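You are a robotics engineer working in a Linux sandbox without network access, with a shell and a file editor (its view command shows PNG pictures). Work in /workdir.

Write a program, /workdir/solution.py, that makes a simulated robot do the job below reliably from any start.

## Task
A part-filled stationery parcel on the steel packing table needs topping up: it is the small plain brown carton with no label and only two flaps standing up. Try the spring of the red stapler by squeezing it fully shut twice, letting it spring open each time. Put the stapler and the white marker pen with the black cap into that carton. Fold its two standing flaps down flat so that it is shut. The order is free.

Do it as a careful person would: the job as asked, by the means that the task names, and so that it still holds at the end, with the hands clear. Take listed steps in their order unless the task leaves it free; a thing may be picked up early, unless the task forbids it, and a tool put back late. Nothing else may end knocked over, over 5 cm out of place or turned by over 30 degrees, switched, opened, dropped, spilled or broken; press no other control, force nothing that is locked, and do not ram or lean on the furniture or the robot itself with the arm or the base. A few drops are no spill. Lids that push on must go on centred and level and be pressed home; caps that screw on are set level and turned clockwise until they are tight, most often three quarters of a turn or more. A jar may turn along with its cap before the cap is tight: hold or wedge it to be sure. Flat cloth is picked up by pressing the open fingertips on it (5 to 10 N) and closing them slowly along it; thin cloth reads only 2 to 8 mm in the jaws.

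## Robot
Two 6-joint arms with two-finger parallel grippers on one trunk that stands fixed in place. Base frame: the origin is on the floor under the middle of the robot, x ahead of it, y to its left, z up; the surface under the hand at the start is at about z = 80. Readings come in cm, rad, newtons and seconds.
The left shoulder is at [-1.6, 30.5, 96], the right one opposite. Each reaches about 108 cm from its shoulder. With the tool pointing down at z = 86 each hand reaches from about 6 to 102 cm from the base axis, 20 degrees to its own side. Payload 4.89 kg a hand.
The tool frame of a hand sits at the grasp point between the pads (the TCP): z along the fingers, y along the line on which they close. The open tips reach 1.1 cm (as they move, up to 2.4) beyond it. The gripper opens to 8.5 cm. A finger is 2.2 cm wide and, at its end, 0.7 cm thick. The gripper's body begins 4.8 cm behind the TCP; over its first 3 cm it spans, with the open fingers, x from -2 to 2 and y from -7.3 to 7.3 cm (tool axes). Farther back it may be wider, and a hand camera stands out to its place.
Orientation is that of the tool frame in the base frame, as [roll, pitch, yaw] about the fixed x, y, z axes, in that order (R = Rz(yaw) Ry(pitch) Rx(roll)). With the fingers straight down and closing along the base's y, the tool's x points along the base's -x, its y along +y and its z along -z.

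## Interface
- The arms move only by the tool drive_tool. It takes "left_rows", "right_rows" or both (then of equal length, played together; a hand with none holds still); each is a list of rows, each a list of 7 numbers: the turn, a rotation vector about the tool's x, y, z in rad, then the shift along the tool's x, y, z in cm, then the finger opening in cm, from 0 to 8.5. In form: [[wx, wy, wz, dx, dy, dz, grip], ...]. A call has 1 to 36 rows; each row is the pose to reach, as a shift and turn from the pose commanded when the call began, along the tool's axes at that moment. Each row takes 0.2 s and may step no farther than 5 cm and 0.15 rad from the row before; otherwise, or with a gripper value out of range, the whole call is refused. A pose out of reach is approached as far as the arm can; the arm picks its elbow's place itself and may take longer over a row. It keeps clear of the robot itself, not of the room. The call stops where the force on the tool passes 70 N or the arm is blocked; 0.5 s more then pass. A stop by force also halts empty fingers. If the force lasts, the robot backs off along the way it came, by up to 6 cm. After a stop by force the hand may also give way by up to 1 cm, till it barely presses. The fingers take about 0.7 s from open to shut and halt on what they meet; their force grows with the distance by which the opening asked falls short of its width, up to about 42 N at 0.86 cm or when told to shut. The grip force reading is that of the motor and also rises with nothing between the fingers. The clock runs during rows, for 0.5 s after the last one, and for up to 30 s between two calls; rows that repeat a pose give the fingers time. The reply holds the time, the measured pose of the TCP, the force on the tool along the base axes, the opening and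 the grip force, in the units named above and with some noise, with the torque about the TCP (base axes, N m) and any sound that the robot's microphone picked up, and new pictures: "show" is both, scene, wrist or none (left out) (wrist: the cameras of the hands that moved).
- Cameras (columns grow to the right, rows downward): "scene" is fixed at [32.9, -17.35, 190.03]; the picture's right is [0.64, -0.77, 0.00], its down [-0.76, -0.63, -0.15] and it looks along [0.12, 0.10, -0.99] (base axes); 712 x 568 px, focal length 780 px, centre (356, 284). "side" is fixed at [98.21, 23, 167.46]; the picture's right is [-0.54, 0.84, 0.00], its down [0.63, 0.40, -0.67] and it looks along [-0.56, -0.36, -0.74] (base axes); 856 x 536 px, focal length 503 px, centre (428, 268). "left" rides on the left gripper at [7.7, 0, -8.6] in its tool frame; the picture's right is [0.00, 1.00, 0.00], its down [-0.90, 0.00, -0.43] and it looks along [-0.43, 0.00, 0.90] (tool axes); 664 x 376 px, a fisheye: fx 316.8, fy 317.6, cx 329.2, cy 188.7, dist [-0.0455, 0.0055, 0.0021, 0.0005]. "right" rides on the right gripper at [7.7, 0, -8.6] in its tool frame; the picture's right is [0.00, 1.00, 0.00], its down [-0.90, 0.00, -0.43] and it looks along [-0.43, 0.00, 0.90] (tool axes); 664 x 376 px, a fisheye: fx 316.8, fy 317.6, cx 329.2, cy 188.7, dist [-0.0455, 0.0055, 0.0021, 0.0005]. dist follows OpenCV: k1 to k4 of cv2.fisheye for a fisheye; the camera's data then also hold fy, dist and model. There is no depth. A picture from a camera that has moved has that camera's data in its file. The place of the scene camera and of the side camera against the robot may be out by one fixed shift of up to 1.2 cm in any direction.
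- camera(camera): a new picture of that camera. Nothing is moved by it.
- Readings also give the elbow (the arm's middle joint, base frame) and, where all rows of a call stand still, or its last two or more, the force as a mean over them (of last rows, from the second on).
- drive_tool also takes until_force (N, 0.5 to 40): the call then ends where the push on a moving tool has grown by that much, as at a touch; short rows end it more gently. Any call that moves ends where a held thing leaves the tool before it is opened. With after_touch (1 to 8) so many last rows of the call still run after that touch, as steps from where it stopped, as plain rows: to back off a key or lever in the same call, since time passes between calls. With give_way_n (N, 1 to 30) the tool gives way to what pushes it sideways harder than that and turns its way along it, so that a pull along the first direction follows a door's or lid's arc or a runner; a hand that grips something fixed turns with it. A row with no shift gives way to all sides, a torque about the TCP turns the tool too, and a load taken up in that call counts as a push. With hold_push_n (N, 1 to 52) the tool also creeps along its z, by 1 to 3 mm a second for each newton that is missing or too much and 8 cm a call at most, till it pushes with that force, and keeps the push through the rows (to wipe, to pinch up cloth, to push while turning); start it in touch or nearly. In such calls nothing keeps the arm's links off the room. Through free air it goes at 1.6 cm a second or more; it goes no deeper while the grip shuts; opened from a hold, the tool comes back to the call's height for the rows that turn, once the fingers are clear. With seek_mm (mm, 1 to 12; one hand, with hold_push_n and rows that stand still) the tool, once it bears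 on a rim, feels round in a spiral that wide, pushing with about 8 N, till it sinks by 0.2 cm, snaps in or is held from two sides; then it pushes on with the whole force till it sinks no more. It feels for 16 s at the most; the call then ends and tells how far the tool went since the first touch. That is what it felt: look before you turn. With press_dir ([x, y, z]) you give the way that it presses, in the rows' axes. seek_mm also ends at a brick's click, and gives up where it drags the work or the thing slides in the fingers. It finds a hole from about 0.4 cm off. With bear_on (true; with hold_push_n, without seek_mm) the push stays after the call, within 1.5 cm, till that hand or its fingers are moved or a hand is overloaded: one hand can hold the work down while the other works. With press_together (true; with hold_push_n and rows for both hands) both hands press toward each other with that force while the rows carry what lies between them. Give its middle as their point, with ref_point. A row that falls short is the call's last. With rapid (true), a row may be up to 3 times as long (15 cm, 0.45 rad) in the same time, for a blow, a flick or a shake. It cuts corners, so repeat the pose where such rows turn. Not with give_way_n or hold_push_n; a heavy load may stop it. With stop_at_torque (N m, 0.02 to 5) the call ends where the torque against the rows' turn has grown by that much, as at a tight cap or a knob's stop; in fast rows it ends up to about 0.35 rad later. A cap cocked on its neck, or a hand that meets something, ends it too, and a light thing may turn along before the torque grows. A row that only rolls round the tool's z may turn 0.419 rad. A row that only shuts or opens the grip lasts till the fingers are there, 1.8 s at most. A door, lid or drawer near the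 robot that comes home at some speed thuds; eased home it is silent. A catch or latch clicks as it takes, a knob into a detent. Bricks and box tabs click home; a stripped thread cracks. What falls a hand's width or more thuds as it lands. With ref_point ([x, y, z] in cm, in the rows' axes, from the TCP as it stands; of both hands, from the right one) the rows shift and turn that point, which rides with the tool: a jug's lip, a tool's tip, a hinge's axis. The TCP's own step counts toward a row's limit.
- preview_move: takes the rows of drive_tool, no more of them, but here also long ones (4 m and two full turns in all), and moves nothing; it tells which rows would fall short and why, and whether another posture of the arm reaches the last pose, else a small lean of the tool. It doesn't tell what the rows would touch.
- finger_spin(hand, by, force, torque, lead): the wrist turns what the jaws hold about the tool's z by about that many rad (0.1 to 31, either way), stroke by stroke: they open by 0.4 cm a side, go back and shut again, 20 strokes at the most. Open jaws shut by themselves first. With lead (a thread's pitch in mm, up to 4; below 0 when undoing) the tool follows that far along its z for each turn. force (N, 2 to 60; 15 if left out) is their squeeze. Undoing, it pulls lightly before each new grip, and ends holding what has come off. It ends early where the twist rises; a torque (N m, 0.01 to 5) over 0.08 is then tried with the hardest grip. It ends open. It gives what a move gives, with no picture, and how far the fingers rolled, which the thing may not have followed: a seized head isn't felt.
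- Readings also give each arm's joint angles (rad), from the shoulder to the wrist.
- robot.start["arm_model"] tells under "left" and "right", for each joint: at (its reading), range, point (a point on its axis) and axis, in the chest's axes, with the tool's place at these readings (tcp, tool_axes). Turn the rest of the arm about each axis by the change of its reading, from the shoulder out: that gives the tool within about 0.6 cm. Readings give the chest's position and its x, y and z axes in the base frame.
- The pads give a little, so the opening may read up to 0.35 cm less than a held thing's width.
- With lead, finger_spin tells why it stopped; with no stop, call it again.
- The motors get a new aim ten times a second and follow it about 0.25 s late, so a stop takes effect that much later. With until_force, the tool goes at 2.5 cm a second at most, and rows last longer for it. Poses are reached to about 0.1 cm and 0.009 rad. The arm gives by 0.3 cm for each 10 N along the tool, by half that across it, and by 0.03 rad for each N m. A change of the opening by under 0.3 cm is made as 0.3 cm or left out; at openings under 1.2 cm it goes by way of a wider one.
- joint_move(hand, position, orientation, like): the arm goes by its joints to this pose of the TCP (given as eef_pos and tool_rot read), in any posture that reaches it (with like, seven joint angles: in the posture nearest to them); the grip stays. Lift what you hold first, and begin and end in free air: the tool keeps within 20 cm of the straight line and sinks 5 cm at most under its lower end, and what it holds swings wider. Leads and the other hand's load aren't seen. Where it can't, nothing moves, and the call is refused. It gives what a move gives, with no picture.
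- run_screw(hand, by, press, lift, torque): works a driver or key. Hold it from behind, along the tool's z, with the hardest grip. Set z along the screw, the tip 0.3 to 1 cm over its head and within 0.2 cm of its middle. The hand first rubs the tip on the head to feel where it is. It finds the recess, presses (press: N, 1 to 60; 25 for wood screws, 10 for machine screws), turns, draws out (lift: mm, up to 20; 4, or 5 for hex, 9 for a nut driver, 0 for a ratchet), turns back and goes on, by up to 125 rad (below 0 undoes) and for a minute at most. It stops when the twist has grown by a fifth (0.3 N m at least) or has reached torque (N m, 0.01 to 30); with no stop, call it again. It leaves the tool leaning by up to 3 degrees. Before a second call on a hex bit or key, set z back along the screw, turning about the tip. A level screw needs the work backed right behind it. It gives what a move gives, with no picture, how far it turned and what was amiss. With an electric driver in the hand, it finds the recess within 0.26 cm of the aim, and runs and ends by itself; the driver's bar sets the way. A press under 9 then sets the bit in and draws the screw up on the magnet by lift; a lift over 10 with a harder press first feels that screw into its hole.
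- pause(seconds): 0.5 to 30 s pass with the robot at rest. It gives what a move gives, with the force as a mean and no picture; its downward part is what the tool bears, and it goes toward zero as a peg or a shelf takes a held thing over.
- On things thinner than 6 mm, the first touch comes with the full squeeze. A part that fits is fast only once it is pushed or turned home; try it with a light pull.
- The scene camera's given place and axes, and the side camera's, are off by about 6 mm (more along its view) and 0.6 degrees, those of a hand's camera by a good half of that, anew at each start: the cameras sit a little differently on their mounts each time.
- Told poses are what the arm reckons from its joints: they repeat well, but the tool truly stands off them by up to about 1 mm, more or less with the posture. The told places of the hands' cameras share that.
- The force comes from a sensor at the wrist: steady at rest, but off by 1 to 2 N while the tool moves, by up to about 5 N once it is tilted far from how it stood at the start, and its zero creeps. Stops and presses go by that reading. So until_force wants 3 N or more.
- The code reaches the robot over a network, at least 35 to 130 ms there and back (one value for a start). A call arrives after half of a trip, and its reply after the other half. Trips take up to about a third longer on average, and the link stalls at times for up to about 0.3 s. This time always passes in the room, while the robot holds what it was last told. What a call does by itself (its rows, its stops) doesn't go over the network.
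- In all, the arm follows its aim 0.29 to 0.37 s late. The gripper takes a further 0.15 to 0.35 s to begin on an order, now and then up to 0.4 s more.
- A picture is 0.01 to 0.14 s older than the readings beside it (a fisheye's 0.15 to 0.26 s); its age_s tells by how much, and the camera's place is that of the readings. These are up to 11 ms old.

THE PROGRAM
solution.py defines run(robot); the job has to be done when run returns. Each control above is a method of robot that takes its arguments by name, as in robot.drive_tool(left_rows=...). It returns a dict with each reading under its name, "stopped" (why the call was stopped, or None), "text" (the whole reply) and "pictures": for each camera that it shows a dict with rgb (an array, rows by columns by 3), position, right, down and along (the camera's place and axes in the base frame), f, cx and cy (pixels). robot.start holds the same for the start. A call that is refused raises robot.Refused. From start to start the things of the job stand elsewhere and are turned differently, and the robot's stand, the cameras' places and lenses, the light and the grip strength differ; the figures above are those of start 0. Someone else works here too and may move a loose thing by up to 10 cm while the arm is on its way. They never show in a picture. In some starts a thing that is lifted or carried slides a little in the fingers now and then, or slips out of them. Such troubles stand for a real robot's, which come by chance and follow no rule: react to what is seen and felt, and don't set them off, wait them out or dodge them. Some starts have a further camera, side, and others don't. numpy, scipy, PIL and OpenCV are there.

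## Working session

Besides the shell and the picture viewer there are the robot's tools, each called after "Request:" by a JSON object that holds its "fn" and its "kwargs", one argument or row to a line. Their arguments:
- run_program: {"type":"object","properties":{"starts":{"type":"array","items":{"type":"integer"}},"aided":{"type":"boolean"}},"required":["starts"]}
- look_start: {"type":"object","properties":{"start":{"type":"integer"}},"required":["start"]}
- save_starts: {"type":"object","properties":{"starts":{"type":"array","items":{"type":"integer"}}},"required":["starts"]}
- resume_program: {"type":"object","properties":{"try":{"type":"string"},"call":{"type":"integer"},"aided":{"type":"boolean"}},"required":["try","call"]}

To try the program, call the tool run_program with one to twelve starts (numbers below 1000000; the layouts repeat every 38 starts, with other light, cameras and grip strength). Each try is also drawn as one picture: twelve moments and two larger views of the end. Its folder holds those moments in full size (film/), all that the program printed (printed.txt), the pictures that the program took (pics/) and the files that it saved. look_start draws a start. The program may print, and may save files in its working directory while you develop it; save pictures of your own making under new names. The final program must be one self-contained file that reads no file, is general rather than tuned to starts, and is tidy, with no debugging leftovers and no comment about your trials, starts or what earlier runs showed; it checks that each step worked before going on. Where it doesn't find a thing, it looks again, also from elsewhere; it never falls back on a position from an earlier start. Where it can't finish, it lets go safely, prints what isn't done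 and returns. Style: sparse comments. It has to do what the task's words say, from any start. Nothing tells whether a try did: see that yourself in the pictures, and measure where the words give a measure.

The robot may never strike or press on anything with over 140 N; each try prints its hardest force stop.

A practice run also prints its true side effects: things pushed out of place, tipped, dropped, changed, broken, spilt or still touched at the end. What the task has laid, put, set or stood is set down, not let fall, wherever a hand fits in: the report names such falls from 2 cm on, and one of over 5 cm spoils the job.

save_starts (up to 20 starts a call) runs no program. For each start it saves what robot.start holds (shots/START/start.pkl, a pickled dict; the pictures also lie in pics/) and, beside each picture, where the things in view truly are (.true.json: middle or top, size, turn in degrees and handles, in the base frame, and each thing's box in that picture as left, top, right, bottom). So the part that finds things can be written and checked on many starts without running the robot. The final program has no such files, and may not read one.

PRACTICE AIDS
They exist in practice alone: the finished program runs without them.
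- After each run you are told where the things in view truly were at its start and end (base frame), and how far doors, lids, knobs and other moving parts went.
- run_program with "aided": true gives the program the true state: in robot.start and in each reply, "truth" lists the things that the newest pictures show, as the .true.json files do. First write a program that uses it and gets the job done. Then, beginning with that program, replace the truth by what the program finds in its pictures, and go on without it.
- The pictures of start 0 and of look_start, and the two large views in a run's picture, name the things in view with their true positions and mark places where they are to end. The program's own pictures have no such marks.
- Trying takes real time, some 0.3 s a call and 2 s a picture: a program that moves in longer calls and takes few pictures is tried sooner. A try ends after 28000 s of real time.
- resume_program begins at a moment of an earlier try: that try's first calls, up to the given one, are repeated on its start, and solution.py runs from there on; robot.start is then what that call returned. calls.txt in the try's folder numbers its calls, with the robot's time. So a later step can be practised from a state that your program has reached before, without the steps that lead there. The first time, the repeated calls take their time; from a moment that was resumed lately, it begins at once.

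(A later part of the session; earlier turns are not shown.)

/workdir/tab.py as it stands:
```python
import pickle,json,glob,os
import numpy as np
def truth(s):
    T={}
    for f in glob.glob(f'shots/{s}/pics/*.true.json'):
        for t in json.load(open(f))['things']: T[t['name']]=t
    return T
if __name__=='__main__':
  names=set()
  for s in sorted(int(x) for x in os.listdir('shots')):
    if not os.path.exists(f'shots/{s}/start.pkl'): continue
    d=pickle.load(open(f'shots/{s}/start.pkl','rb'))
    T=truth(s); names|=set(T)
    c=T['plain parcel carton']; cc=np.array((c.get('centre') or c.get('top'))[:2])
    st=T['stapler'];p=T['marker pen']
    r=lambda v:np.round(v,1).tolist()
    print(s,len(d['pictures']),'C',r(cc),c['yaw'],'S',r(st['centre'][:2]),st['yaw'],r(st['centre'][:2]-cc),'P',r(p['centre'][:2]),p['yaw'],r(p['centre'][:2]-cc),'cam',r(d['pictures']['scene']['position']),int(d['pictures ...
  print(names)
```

View /workdir/v/a.png

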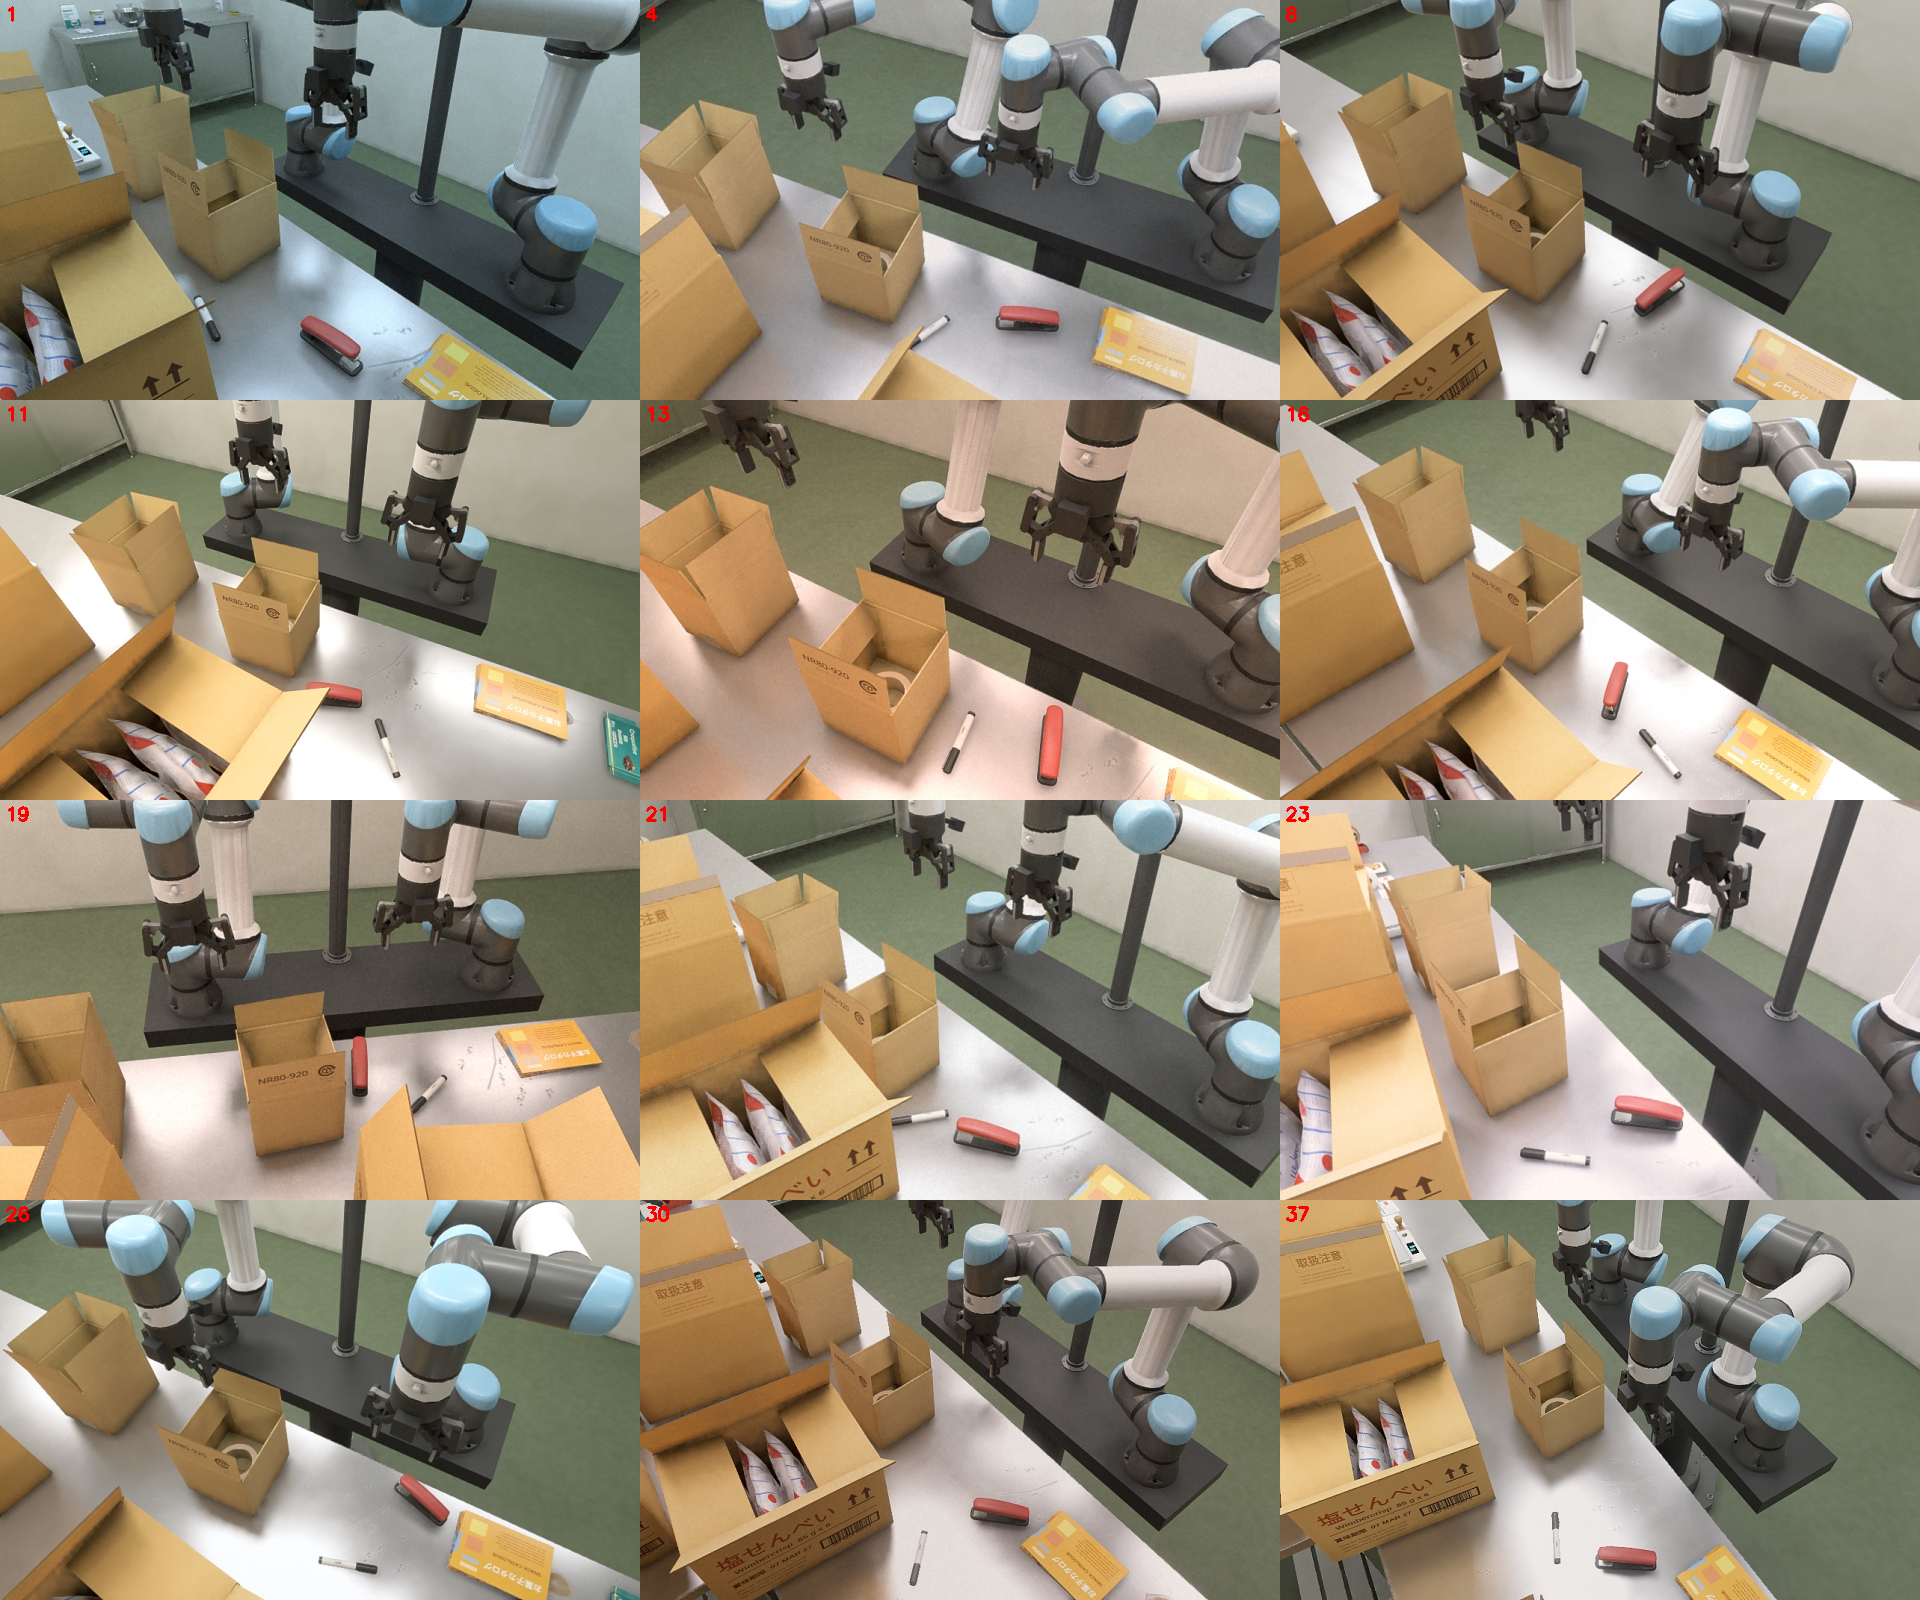

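View /workdir/v/b.png

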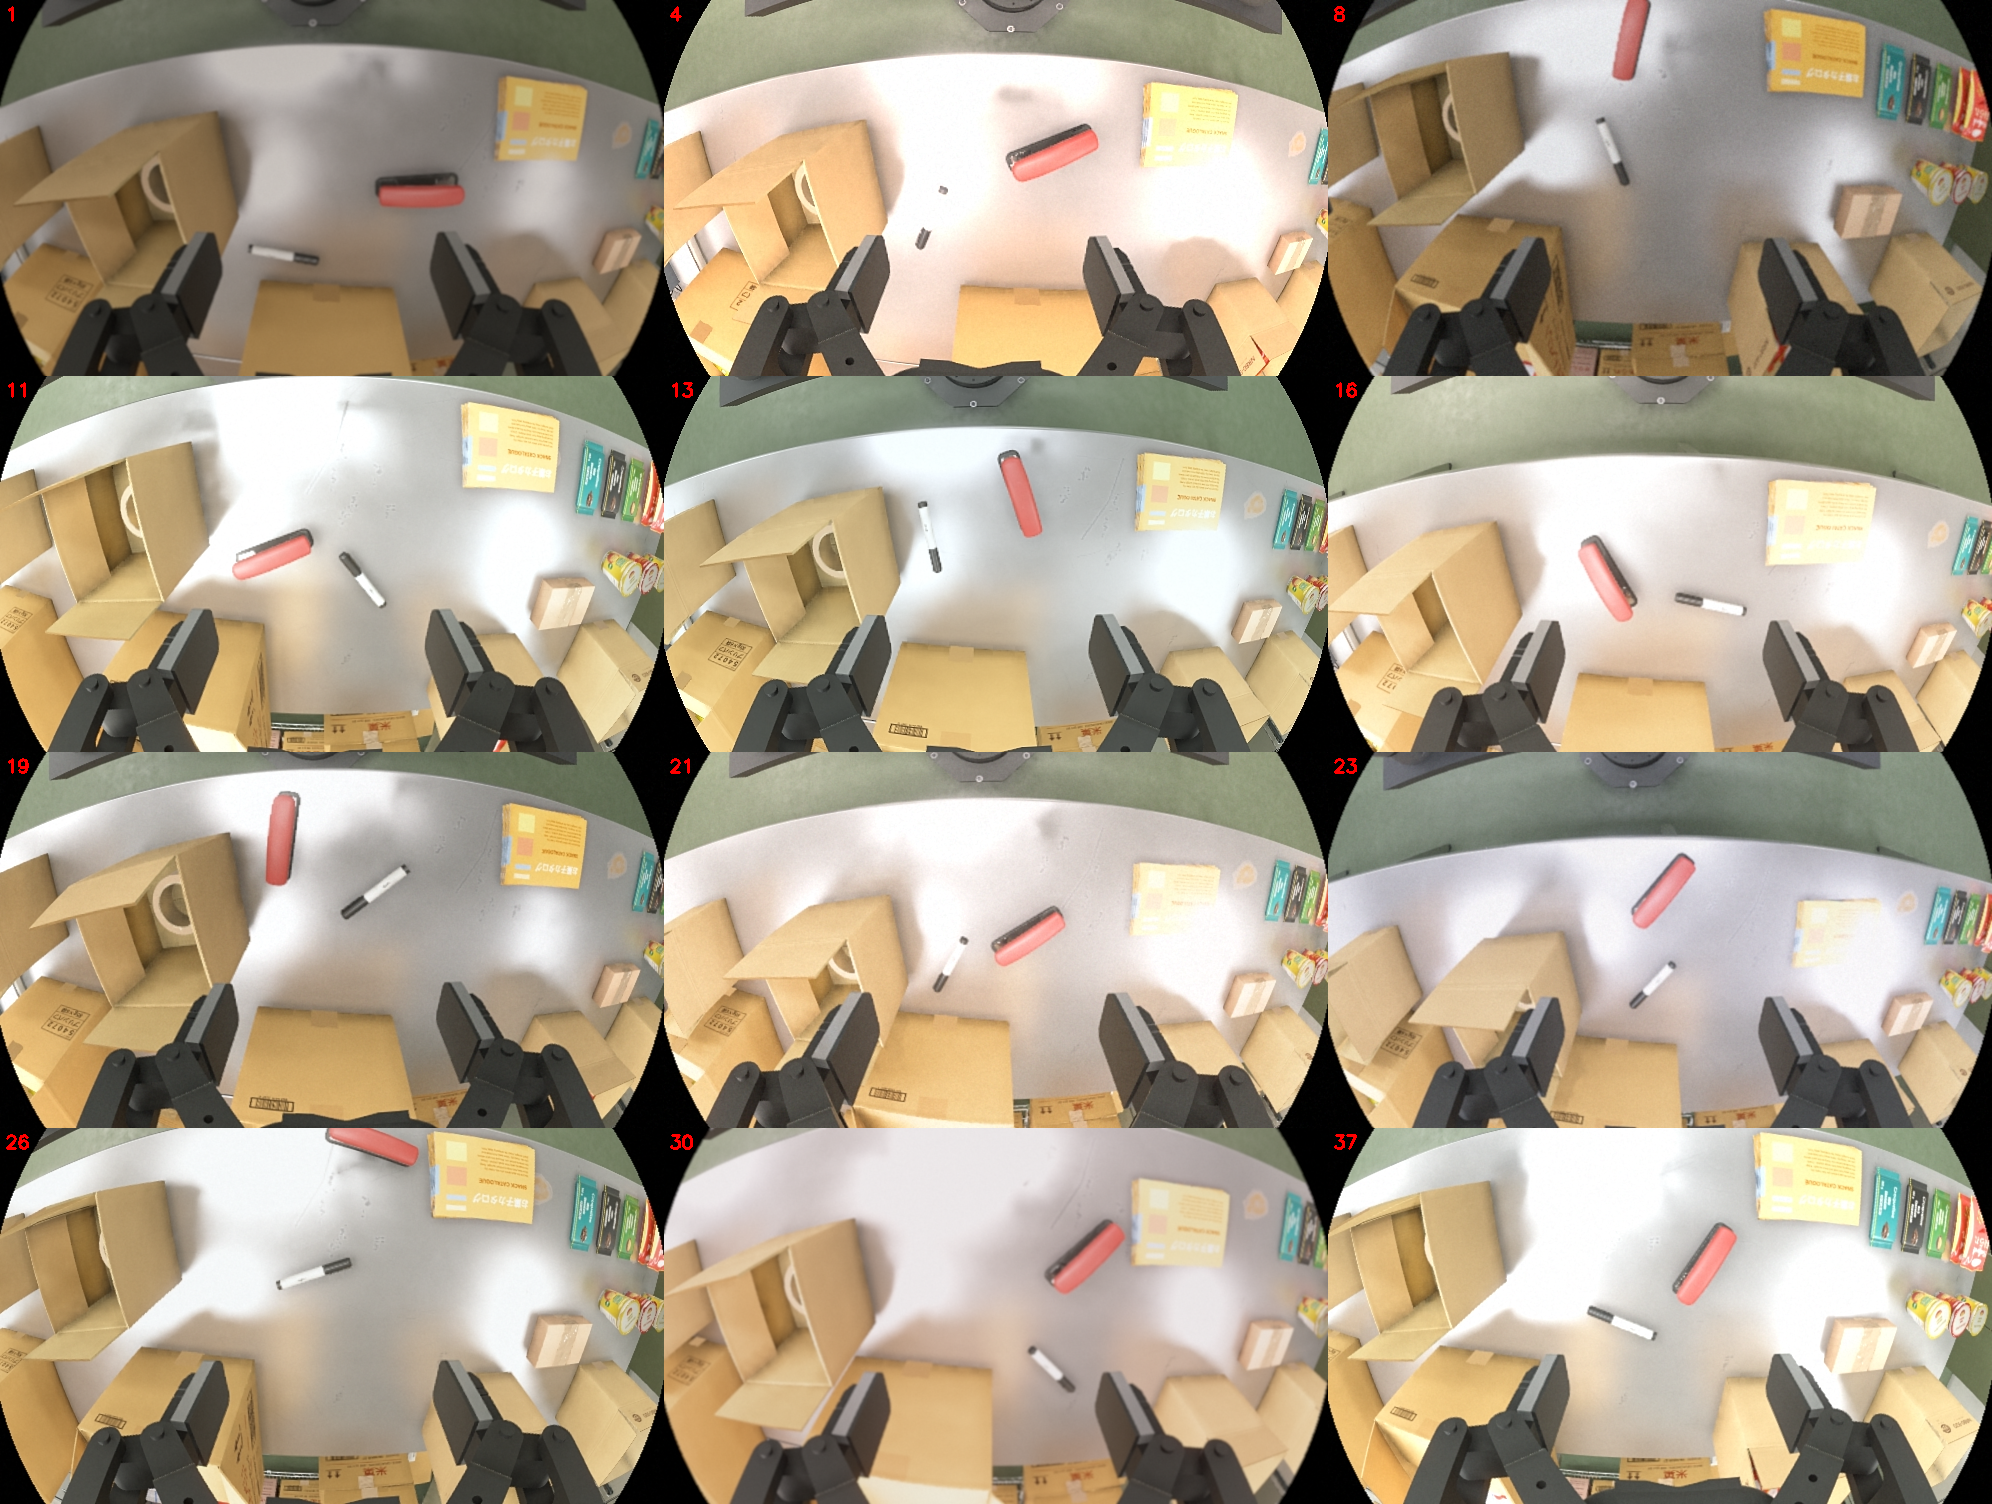

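```bash
cd /workdir; python3 - <<'E'
import pickle,os,numpy as np
from scipy.spatial.transform import Rotation as Rot
from tab import truth
np.set_printoptions(precision=2,suppress=True,linewidth=200)
for s in range(39):
    if not os.path.exists(f'shots/{s}/start.pkl'): continue
    d=pickle.load(open(f'shots/{s}/start.pkl','rb')); T=truth(s)
    o=[]
    for h in('left','right'):
        R=Rot.from_euler('xyz',d[h+'_tool_rot']).as_matrix(); c=d['pictures'][h]
        o+=[R.T@(c['position']-d[h+'_eef_pos']),R.T@c['along'],c['f'],c['rgb'].shape[:2]]
    lc=T.get('long parcel carton left flap',{}).get('pivot'); c=T['plain parcel carton']; cc=np.array((c.get('centre') or c.get('top')))
    print(s,*o[:7],d['arm_model']['left']['point'][0],d['pictures']['scene']['rgb'].shape[:2], T['stapler']['foot_top_z'], None if lc is None else (lc-cc)[:2], T.get('plain parcel carton front flap',{}).get('now'),T.get('plain parcel carton back flap',{}).get('now'), (T['brown tape roll']['centre']-cc)[:2] if 'brown tape roll' in T else '')
E
```

```text
0 [ 7.73  0.08 -8.67] [-0.43  0.    0.9 ] 316.8 (376, 664) [ 7.7  -0.12 -8.58] [-0.43  0.    0.9 ] 316.8 [6.0, 42.0, 0.0] (568, 712) [80.0, 83.2] [ -2.5 -38.3] 1.7 3.4 
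1 [ 7.61  0.03 -8.66] [-0.43  0.    0.9 ] 316.8 (376, 664) [ 7.78  0.03 -8.55] [-0.43  0.    0.9 ] 316.8 [6.0, 42.0, 0.0] (568, 712) [80.0, 83.2] [ -2.5 -38.4] 1.7 3.4 [0. 0.]
2 [ 7.65 -0.07 -8.66] [-0.43 -0.    0.9 ] 316.8 (376, 664) [ 7.59  0.11 -8.56] [-0.43  0.    0.9 ] 316.8 [6.0, 42.0, 0.0] (568, 712) [80.0, 83.2] [ -2.5 -38.4] 1.7 3.4 [0. 0.]
3 [ 7.59 -0.02 -8.68] [-0.43 -0.    0.9 ] 316.8 (376, 664) [ 7.72  0.11 -8.58] [-0.43 -0.    0.9 ] 316.8 [6.0, 42.0, 0.0] (568, 712) [80.0, 83.2] [ -2.5 -38.4] 1.7 3.4 [0. 0.]
4 [ 7.66 -0.08 -8.57] [-0.43  0.    0.9 ] 316.8 (376, 664) [ 7.56  0.05 -8.55] [-0.43 -0.    0.9 ] 316.8 [6.0, 42.0, 0.0] (568, 712) [80.0, 83.2] [ -2.5 -38.4] 1.7 3.4 [0. 0.]
5 [ 7.75 -0.06 -8.69] [-0.43 -0.    0.9 ] 316.8 (376, 664) [ 7.61 -0.01 -8.57] [-0.43  0.    0.9 ] 316.8 [6.0, 42.0, 0.0] (568, 712) [80.0, 83.2] [ -2.5 -38.4] 1.7 3.4 
7 [ 7.68  0.1  -8.67] [-0.43  0.    0.9 ] 316.8 (376, 664) [ 7.78 -0.09 -8.53] [-0.43  0.    0.9 ] 316.8 [6.0, 42.0, 0.0] (568, 712) [80.0, 83.2] [ -2.5 -38.4] 1.7 3.4 
8 [ 7.72  0.13 -8.69] [-0.43 -0.    0.9 ] 316.8 (376, 664) [ 7.73 -0.12 -8.56] [-0.43  0.    0.9 ] 316.8 [6.0, 42.0, 0.0] (568, 712) [80.0, 83.2] [ -2.5 -38.4] 1.7 3.4 [0. 0.]
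9 [ 7.62 -0.03 -8.67] [-0.43 -0.    0.9 ] 316.8 (376, 664) [ 7.74  0.13 -8.58] [-0.43  0.    0.9 ] 316.8 [6.0, 42.0, 0.0] (568, 712) [80.0, 83.2] [ -2.5 -38.4] 1.7 3.4 
10 [ 7.72  0.07 -8.68] [-0.43  0.    0.9 ] 316.8 (376, 664) [ 7.74 -0.06 -8.55] [-0.43  0.    0.9 ] 316.8 [6.0, 42.0, 0.0] (568, 712) [80.0, 83.2] [ -2.5 -38.4] 1.7 3.4 [0. 0.]
11 [ 7.63 -0.11 -8.65] [-0.43 -0.    0.9 ] 316.8 (376, 664) [ 7.62  0.13 -8.53] [-0.43 -0.    0.9 ] 316.8 [6.0, 42.0, 0.0] (568, 712) [80.0, 83.2] [ -2.5 -38.4] 1.7 3.4 [0. 0.]
12 [ 7.62  0.06 -8.67] [-0.43 -0.    0.9 ] 316.8 (376, 664) [ 7.81  0.03 -8.55] [-0.43  0.    0.9 ] 316.8 [6.0, 42.0, 0.0] (568, 712) [80.0, 83.2] [ -2.5 -38.3] 1.7 3.4 
13 [ 7.72 -0.05 -8.65] [-0.43 -0.    0.9 ] 316.8 (376, 664) [ 7.6  -0.03 -8.57] [-0.43  0.    0.9 ] 316.8 [6.0, 42.0, 0.0] (568, 712) [80.0, 83.2] [ -2.5 -38.4] 1.7 3.4 
14 [ 7.59  0.02 -8.67] [-0.43  0.    0.9 ] 316.8 (376, 664) [ 7.79  0.07 -8.56] [-0.43 -0.    0.9 ] 316.8 [6.0, 42.0, 0.0] (568, 712) [80.0, 83.2] [ -2.5 -38.4] 1.7 3.4 
15 [ 7.79 -0.06 -8.64] [-0.43  0.    0.9 ] 316.8 (376, 664) [ 7.6  -0.06 -8.56] [-0.43  0.    0.9 ] 316.8 [6.0, 42.0, 0.0] (568, 712) [80.0, 83.2] [ -2.5 -38.4] 1.7 3.4 
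16 [ 7.59  0.02 -8.67] [-0.43  0.    0.9 ] 316.8 (376, 664) [ 7.76  0.05 -8.54] [-0.43 -0.    0.9 ] 316.8 [6.0, 42.0, 0.0] (568, 712) [80.0, 83.2] [ -2.5 -38.4] 1.7 3.4 
17 [ 7.71  0.07 -8.65] [-0.43 -0.    0.9 ] 316.8 (376, 664) [ 7.66 -0.09 -8.53] [-0.43 -0.    0.9 ] 316.8 [6.0, 42.0, 0.0] (568, 712) [80.0, 83.2] [ -2.5 -38.3] 1.7 3.4 
18 [ 7.67  0.1  -8.66] [-0.43 -0.    0.9 ] 316.8 (376, 664) [ 7.76 -0.09 -8.57] [-0.43 -0.    0.9 ] 316.8 [6.0, 42.0, 0.0] (568, 712) [80.0, 83.2] [ -2.5 -38.4] 1.7 3.4 [0. 0.]
19 [ 7.74 -0.   -8.66] [-0.43 -0.    0.9 ] 316.8 (376, 664) [ 7.62 -0.02 -8.56] [-0.43 -0.    0.9 ] 316.8 [6.0, 42.0, 0.0] (568, 712) [80.0, 83.2] [ -2.8 -38.1] 12.8 3.4 [0. 0.]
20 [ 7.74  0.08 -8.65] [-0.43  0.    0.9 ] 316.8 (376, 664) [ 7.67 -0.15 -8.55] [-0.43  0.    0.9 ] 316.8 [6.0, 42.0, 0.0] (568, 712) [80.0, 83.2] None 1.7 3.4 
21 [ 7.62  0.07 -8.67] [-0.43 -0.    0.9 ] 316.8 (376, 664) [ 7.78 -0.03 -8.58] [-0.43 -0.    0.9 ] 316.8 [6.0, 42.0, 0.0] (568, 712) [80.0, 83.2] None 1.7 3.4 
22 [ 7.72  0.03 -8.62] [-0.43 -0.    0.9 ] 316.8 (376, 664) [ 7.67 -0.07 -8.56] [-0.43 -0.    0.9 ] 316.8 [6.0, 42.0, 0.0] (568, 712) [80.0, 83.2] [ -2.5 -38.4] 1.7 3.4 [0. 0.]
23 [ 7.69  0.12 -8.66] [-0.43  0.    0.9 ] 316.8 (376, 664) [ 7.74 -0.1  -8.54] [-0.43  0.    0.9 ] 316.8 [6.0, 42.0, 0.0] (568, 712) [80.0, 83.2] [ -2.5 -38.4] 1.7 3.4 
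24 [ 7.62  0.03 -8.7 ] [-0.43 -0.    0.9 ] 316.8 (376, 664) [ 7.78  0.06 -8.52] [-0.43 -0.    0.9 ] 316.8 [6.0, 42.0, 0.0] (568, 712) [80.0, 83.2] None 1.7 3.4 
25 [ 7.76  0.04 -8.67] [-0.43 -0.    0.9 ] 316.8 (376, 664) [ 7.61 -0.07 -8.55] [-0.43 -0.    0.9 ] 316.8 [6.0, 42.0, 0.0] (568, 712) [80.0, 83.2] [ -2.5 -38.4] 1.7 3.4 
26 [ 7.74 -0.07 -8.66] [-0.43  0.    0.9 ] 316.8 (376, 664) [ 7.59  0.01 -8.53] [-0.43 -0.    0.9 ] 316.8 [6.0, 42.0, 0.0] (568, 712) [80.0, 83.2] [ -2.5 -38.4] 1.7 3.4 [0. 0.]
27 [ 7.71 -0.06 -8.63] [-0.43  0.    0.9 ] 316.8 (376, 664) [ 7.59  0.05 -8.59] [-0.43  0.    0.9 ] 316.8 [6.0, 42.0, 0.0] (568, 712) [80.0, 83.2] [ -2.5 -38.4] 1.7 3.4 [0. 0.]
28 [ 7.58  0.01 -8.67] [-0.43  0.    0.9 ] 316.8 (376, 664) [ 7.78  0.03 -8.53] [-0.43  0.    0.9 ] 316.8 [6.0, 42.0, 0.0] (568, 712) [80.0, 83.2] [ -2.5 -38.4] 1.7 3.4 
29 [ 7.63  0.1  -8.65] [-0.43  0.    0.9 ] 316.8 (376, 664) [ 7.77 -0.03 -8.53] [-0.43  0.    0.9 ] 316.8 [6.0, 42.0, 0.0] (568, 712) [80.0, 83.2] [ -2.5 -38.3] 1.7 3.4 
30 [ 7.59  0.01 -8.67] [-0.43  0.    0.9 ] 316.8 (376, 664) [ 7.78  0.02 -8.57] [-0.43  0.    0.9 ] 316.8 [6.0, 42.0, 0.0] (568, 712) [80.0, 83.2] None 1.7 3.4 
31 [ 7.61 -0.06 -8.66] [-0.43 -0.    0.9 ] 316.8 (376, 664) [ 7.72  0.11 -8.55] [-0.43 -0.    0.9 ] 316.8 [6.0, 42.0, 0.0] (568, 712) [80.0, 83.2] [ -2.5 -38.4] 1.7 3.4 [0. 0.]
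32 [ 7.68 -0.05 -8.66] [-0.43 -0.    0.9 ] 316.8 (376, 664) [ 7.62  0.05 -8.57] [-0.43 -0.    0.9 ] 316.8 [6.0, 42.0, 0.0] (568, 712) [80.0, 83.2] [ -2.5 -38.4] 1.7 3.4 
33 [ 7.76  0.08 -8.65] [-0.43 -0.    0.9 ] 316.8 (376, 664) [ 7.7  -0.11 -8.57] [-0.43  0.    0.9 ] 316.8 [6.0, 42.0, 0.0] (568, 712) [80.0, 83.2] None 1.7 3.4 
34 [ 7.75  0.08 -8.69] [-0.43 -0.    0.9 ] 316.8 (376, 664) [ 7.67 -0.12 -8.58] [-0.43 -0.    0.9 ] 316.8 [6.0, 42.0, 0.0] (568, 712) [80.0, 83.2] [ -2.5 -38.4] 1.7 3.4 [0. 0.]
35 [ 7.61 -0.04 -8.67] [-0.43 -0.    0.9 ] 316.8 (376, 664) [ 7.74  0.1  -8.56] [-0.43 -0.    0.9 ] 316.8 [6.0, 42.0, 0.0] (568, 712) [80.0, 83.2] [ -2.5 -38.4] 1.7 3.4 [0. 0.]
36 [ 7.71  0.08 -8.65] [-0.43 -0.    0.9 ] 316.8 (376, 664) [ 7.74 -0.12 -8.49] [-0.43  0.    0.9 ] 316.8 [6.0, 42.0, 0.0] (568, 712) [80.0, 83.2] [ -2.5 -38.4] 1.7 3.4 
37 [ 7.65 -0.06 -8.64] [-0.43  0.    0.9 ] 316.8 (376, 664) [ 7.67  0.1  -8.56] [-0.43  0.    0.9 ] 316.8 [6.0, 42.0, 0.0] (568, 712) [80.0, 83.2] [ -2.5 -38.4] 1.7 3.4 [0. 0.]
38 [ 7.7   0.11 -8.68] [-0.43 -0.    0.9 ] 316.8 (376, 664) [ 7.77 -0.11 -8.56] [-0.43  0.    0.9 ] 316.8 [6.0, 42.0, 0.0] (568, 712) [80.0, 83.2] [ -2.5 -38.3] 1.7 3.4 [0. 0.]
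```

```bash
cd /workdir; cat > dev/geo.py <<'E'
import numpy as np
from scipy.spatial.transform import Rotation as Rot
UP=np.array([0,0,1.])
def unit(v):
    v=np.asarray(v,float); return v/(np.linalg.norm(v,axis=-1,keepdims=True)+1e-12)
def dot(a,b): return np.sum(a*b,-1)
def line(a,b,n,r):
    return [[*(np.array(a)+(np.array(b)-np.array(a))*t),r] for t in np.linspace(0,1,n)]
def tip(g): return 2.4-1.3*(g/8.5)**2.5
def hand(g):
    s=[]
    t=tip(g)
    for y in(-1,1):
        for x in(-1,1):
            s+=line((.5*x,y*(g/2+.55),t-.6),(.5*x,y*(g/2+.8),t-3.6),4,.65)
            s+=line((1.0*x,y*(g/2+2.3),t-5),(1.1*x,y*(5.5+.14*g),2*t-11),5,.95)
        s+=[[0,2.2*y,-7,2.2]]
        for x,z in((9.4,-10.1),(8.8,-8.8),(7.2,-9.4),(7.8,-10.7),(-4.9,-8.8),(-4.9,-11.1)):
            s+=[[x,.7*y,z,.85]]
    s+=line((0,0,-12.5),(0,0,-27.5),8,4.0)
    return np.array(s)
def arm(side,p,R):
    B=np.array([6,42.*side,96]); z=R[...,2]
    W=p-24.2*z; h=W-B; r=np.hypot(h[...,0],h[...,1])
    yaw=np.arctan2(h[...,1],h[...,0])+side*np.arcsin(np.clip(13.4/r,-1,1))
    out=np.stack([np.cos(yaw),np.sin(yaw),0*yaw],-1); a=np.cross(UP,out)
    d=unit(np.cross(z,a)); P5=W-10*d; P4=P5+12.7*side*a
    x,y=dot(P4-B,out),P4[...,2]-96; L=np.hypot(x,y)
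    e=np.arctan2(y,x)+np.arccos(np.clip((42.5**2+L*L-39.2**2)/(85*L),-1,1))
    E=B-.7*side*a+42.5*(np.cos(e)[...,None]*out+np.sin(e)[...,None]*UP)
    q7=np.arctan2(dot(np.cross(-d,R[...,0]),z),dot(-d,R[...,0]))
    pts=[];rad=[]
    for A,C,n,rr in((W,P5-3*d,6,4.1),(P5,P4+3*side*a,7,4.1),(P4,E,12,4.2)):
        for t in np.linspace(0,1,n): pts.append(A+(C-A)*t); rad.append(rr)
    return np.stack(pts,-2),np.array(rad),81.7-L,q7
def box(P,c,R,h):
    q=np.abs((P-c)@R)-h
    return np.linalg.norm(np.maximum(q,0),axis=-1)+np.minimum(q.max(-1),0)
def carton_boxes(C,yaw,fa=(1.7,3.4)):
    R=Rot.from_euler('z',yaw).as_matrix(); o=np.array([C[0],C[1],0]); out=[]
    for s,a in zip((-1,1),fa):
        out+=[(o+R@[9.5*s,0,90.1],R,[.3,9.7,10.1]),(o+R@[0,9.4*s,90.1],R,[9.8,.3,10.1])]
        F=Rot.from_euler('y',-s*a,degrees=True).as_matrix()
        out+=[(o+R@([9.6*s,0,99.9]+F@[0,0,4.9]),R@F,[.25,9.7,4.9])]
        F=Rot.from_euler('x',s*168,degrees=True).as_matrix()
        out+=[(o+R@([0,9.5*s,100.2]+F@[0,0,4.7]),R@F,[9.2,.2,4.7])]
    return out
def clear(side,p,R,g,boxes,held=None):
    H=hand(g)
    if held is not None: H=np.vstack([H,held])
    A,r,reach,q7=arm(side,p,R)
    P=np.concatenate([p[...,None,:]+H[:,:3]@np.swapaxes(R,-1,-2),A],-2); r=np.r_[H[:,3],r]
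    d=np.min([box(P,*b) for b in boxes],0)-r
    return d.min(-1),reach,q7,d
E
cat > dev/opt1.py <<'E'
import sys; sys.path.insert(0,'dev')
from geo import *
np.set_printoptions(precision=1,suppress=True,linewidth=200)
rng=np.random.default_rng(0)
DOWN=np.diag([-1.,1,-1])
def solve(side,C,kind,off):
    boxes=carton_boxes(C,np.radians(4.4))
    def ev(X):
        yaw,s,grip,pitch,roll,sg=X.T
        Ro=Rot.from_euler('z',yaw+4.4,degrees=True).as_matrix()
        c=np.array([*C,85.6])+Ro[:,:,0]*s[:,None]+Ro[:,:,1]*(off*np.sign(sg))[:,None]
        R=Ro@Rot.from_euler('yx',np.c_[pitch,roll],degrees=True).as_matrix()@np.diag([1.,-1,-1])
        if kind=='pen':
            p=c+Ro[:,:,0]*grip[:,None]+UP*.9-R[:,:,2]*1.7; O=np.array(line((-5.9,0,.9),(5.9,0,.9),5,.9)); g=2.6
        else:
            p=c+Ro[:,:,0]*grip[:,None]+UP*(2.5 if kind=='base' else 5.3); O=np.array(line((-5.7,0,2),(5.7,0,2),5,1.9)); g=4.6
        best=99;reach=99
        for dz in(0,3,7,12,20):
            d,r,q7,_=clear(side,p+UP*dz,R,g,boxes)
            PO=c[:,None]+O[:,:3]@np.swapaxes(Ro,1,2)+UP*dz
            do=(np.min([box(PO,*b) for b in boxes],0)-O[:,3]).min(-1)
            best=np.minimum(best,np.minimum(d,do)); reach=np.minimum(reach,r)
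        return np.minimum(np.minimum(best,reach),(2.9-abs(q7))*10)
    t=15 if kind=='pen' else 0; gm=4 if kind=='pen' else 2.5
    lo=np.array([-180,-1.5,-gm,-PM,-t,-1]);hi=-lo
    X=rng.uniform(lo,hi,(1500,6)); v=ev(X)
    for sc in(.1,.06,.03,.02):
        k=np.argsort(-v)[:20]; X=np.vstack([X[k],np.clip(np.repeat(X[k],25,0)+rng.normal(size=(500,6))*(hi-lo)*sc*[.3,1,1,1,1,0],lo,hi)]); v=ev(X)
    k=v.argmax(); return v[k],X[k]
for PM in (0,15):
 print('pitch max',PM)
 for C in((50.7,2),(50.7,-12),(50.7,-22),(63.5,-18),(50.7,-36)):
  for side in(1,-1):
    print(C,side,' | '.join('%s %.1f %s'%(k,*solve(side,C,k,o)) for k,o in(('pen',2.5),('arm',1.2))))
E
time python3 dev/opt1.py
```

```text
pitch max 0Traceback (most recent call last):
  File "/workdir/dev/opt1.py", line 34, in <module>
    print(C,side,' | '.join('%s %.1f %s'%(k,*solve(side,C,k,o)) for k,o in(('pen',2.5),('arm',1.2))))
                 ~~~~~~~~~~^^^^^^^^^^^^^^^^^^^^^^^^^^^^^^^^^^^^^^^^^^^^^^^^^^^^^^^^^^^^^^^^^^^^^^^^^
  File "/workdir/dev/opt1.py", line 34, in <genexpr>
    print(C,side,' | '.join('%s %.1f %s'%(k,*solve(side,C,k,o)) for k,o in(('pen',2.5),('arm',1.2))))
                                             ~~~~~^^^^^^^^^^^^
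  File "/workdir/dev/opt1.py", line 26, in solve
    X=rng.uniform(lo,hi,(1500,6)); v=ev(X)
  File "numpy/random/_generator.pyx", line 1112, in numpy.random._generator.Generator.uniform
  File "numpy/random/_common.pyx", line 619, in numpy.random._common.cont
  File "numpy/random/_common.pyx", line 524, in numpy.random._common.cont_broadcast_2
  File "numpy/random/_common.pyx", line 387, in numpy.random._common.check_array_constraint
ValueError: high - low < 0

real	0m0.712s
user	0m0.704s
sys	0m0.100s
```

```bash
cd /workdir; sed -i 's/-gm,-PM,-t,-1/-gm,-PM-1e-6,-t-1e-6,-1/' dev/opt1.py; time python3 dev/opt1.py
```

```text
pitch max 0
(50.7, 2) 1 pen 1.4 [-138.5    0.4   -1.4    0.   -15.    -1. ] | arm 1.3 [41.2 -0.8 -0.6 -0.   0.   0.8]
(50.7, 2) -1 pen 1.2 [136.9   0.5  -1.7   0.   15.    0.8] | arm 1.3 [143.1  -0.4  -0.2  -0.    0.   -0.3]
(50.7, -12) 1 pen 1.6 [48.6 -1.3  0.2  0.  14.6  0.7] | arm 1.5 [-149.2    0.    -1.5    0.    -0.     0.3]
(50.7, -12) -1 pen 1.1 [-65.4  -1.5  -0.4  -0.  -15.   -0.8] | arm 1.4 [148.4  -0.   -1.5  -0.   -0.   -0.2]
(50.7, -22) 1 pen 1.5 [45.4 -0.8 -0.2  0.  12.8  0.2] | arm 1.5 [148.7  -0.   -1.1  -0.   -0.   -0.5]
(50.7, -22) -1 pen 0.9 [-69.2  -0.5  -1.5   0.  -15.   -0.4] | arm 1.4 [146.3  -0.2  -1.5  -0.   -0.   -0.6]
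(63.5, -18) 1 pen 0.6 [-74.   -1.3  -0.7   0.  -15.   -0.3] | arm 1.2 [22.6 -0.3 -1.6 -0.  -0.   0.9]
(63.5, -18) -1 pen 0.9 [-68.6  -1.2  -0.7   0.  -15.   -0.6] | arm 1.4 [146.4  -0.2  -1.5   0.    0.   -0.1]
(50.7, -36) 1 pen 0.2 [-141.5    1.2   -4.     0.    15.     1. ] | arm -2.6 [-81.3  -1.5  -2.5  -0.    0.   -0.1]
(50.7, -36) -1 pen 0.6 [87.3  0.3  4.  -0.  15.   0.6] | arm 1.3 [38.7 -0.6  0.2  0.  -0.   0.9]
pitch max 15
(50.7, 2) 1 pen 1.6 [124.9   1.5   0.5 -15.    7.2   0.2] | arm 1.5 [31.  -0.2 -2.2  4.8  0.   0.3]
(50.7, 2) -1 pen 1.4 [-128.7    1.     1.7  -15.    -7.8   -0.9] | arm 1.5 [149.6   0.1  -1.   -3.2   0.   -0.5]
(50.7, -12) 1 pen 1.7 [126.5   1.5   0.2 -13.1   7.5   0.1] | arm 1.5 [31.5 -0.1 -2.4  5.8 -0.   0.2]
(50.7, -12) -1 pen 1.3 [-132.5    1.5    1.5  -15.    -8.7   -0.5] | arm 1.5 [-33.7  -0.4  -1.2   2.1   0.   -0.9]
(50.7, -22) 1 pen 1.5 [-137.9    0.7   -0.6   -3.2  -12.6   -0.2] | arm 1.6 [31.9 -0.2 -2.5  7.7 -0.   0.3]
(50.7, -22) -1 pen 1.3 [-41.1  -0.2  -2.7  10.6 -13.3  -0.3] | arm 1.6 [30.6 -0.1 -2.4  5.3 -0.   0.4]
(63.5, -18) 1 pen 0.8 [90.5  0.2  4.   0.1 13.4  0. ] | arm 1.4 [-134.8    1.1    0.2  -15.    -0.    -0.4]
(63.5, -18) -1 pen 1.3 [-35.4   0.2  -3.9  14.5 -10.9  -0.5] | arm 1.6 [-30.1  -0.1  -2.3   4.4   0.   -0.3]
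(50.7, -36) 1 pen 1.7 [-128.1   -1.2    2.4  -15.    14.7    0.5] | arm 0.2 [112.2  -0.5   2.5  15.   -0.   -0.2]
(50.7, -36) -1 pen 0.7 [-142.7   -0.6    3.6  -11.6  -14.7   -0.2] | arm 1.5 [148.9   0.1  -0.5  -5.1   0.   -0.7]
real	0m46.342s
user	0m45.314s
sys	0m1.208s
```

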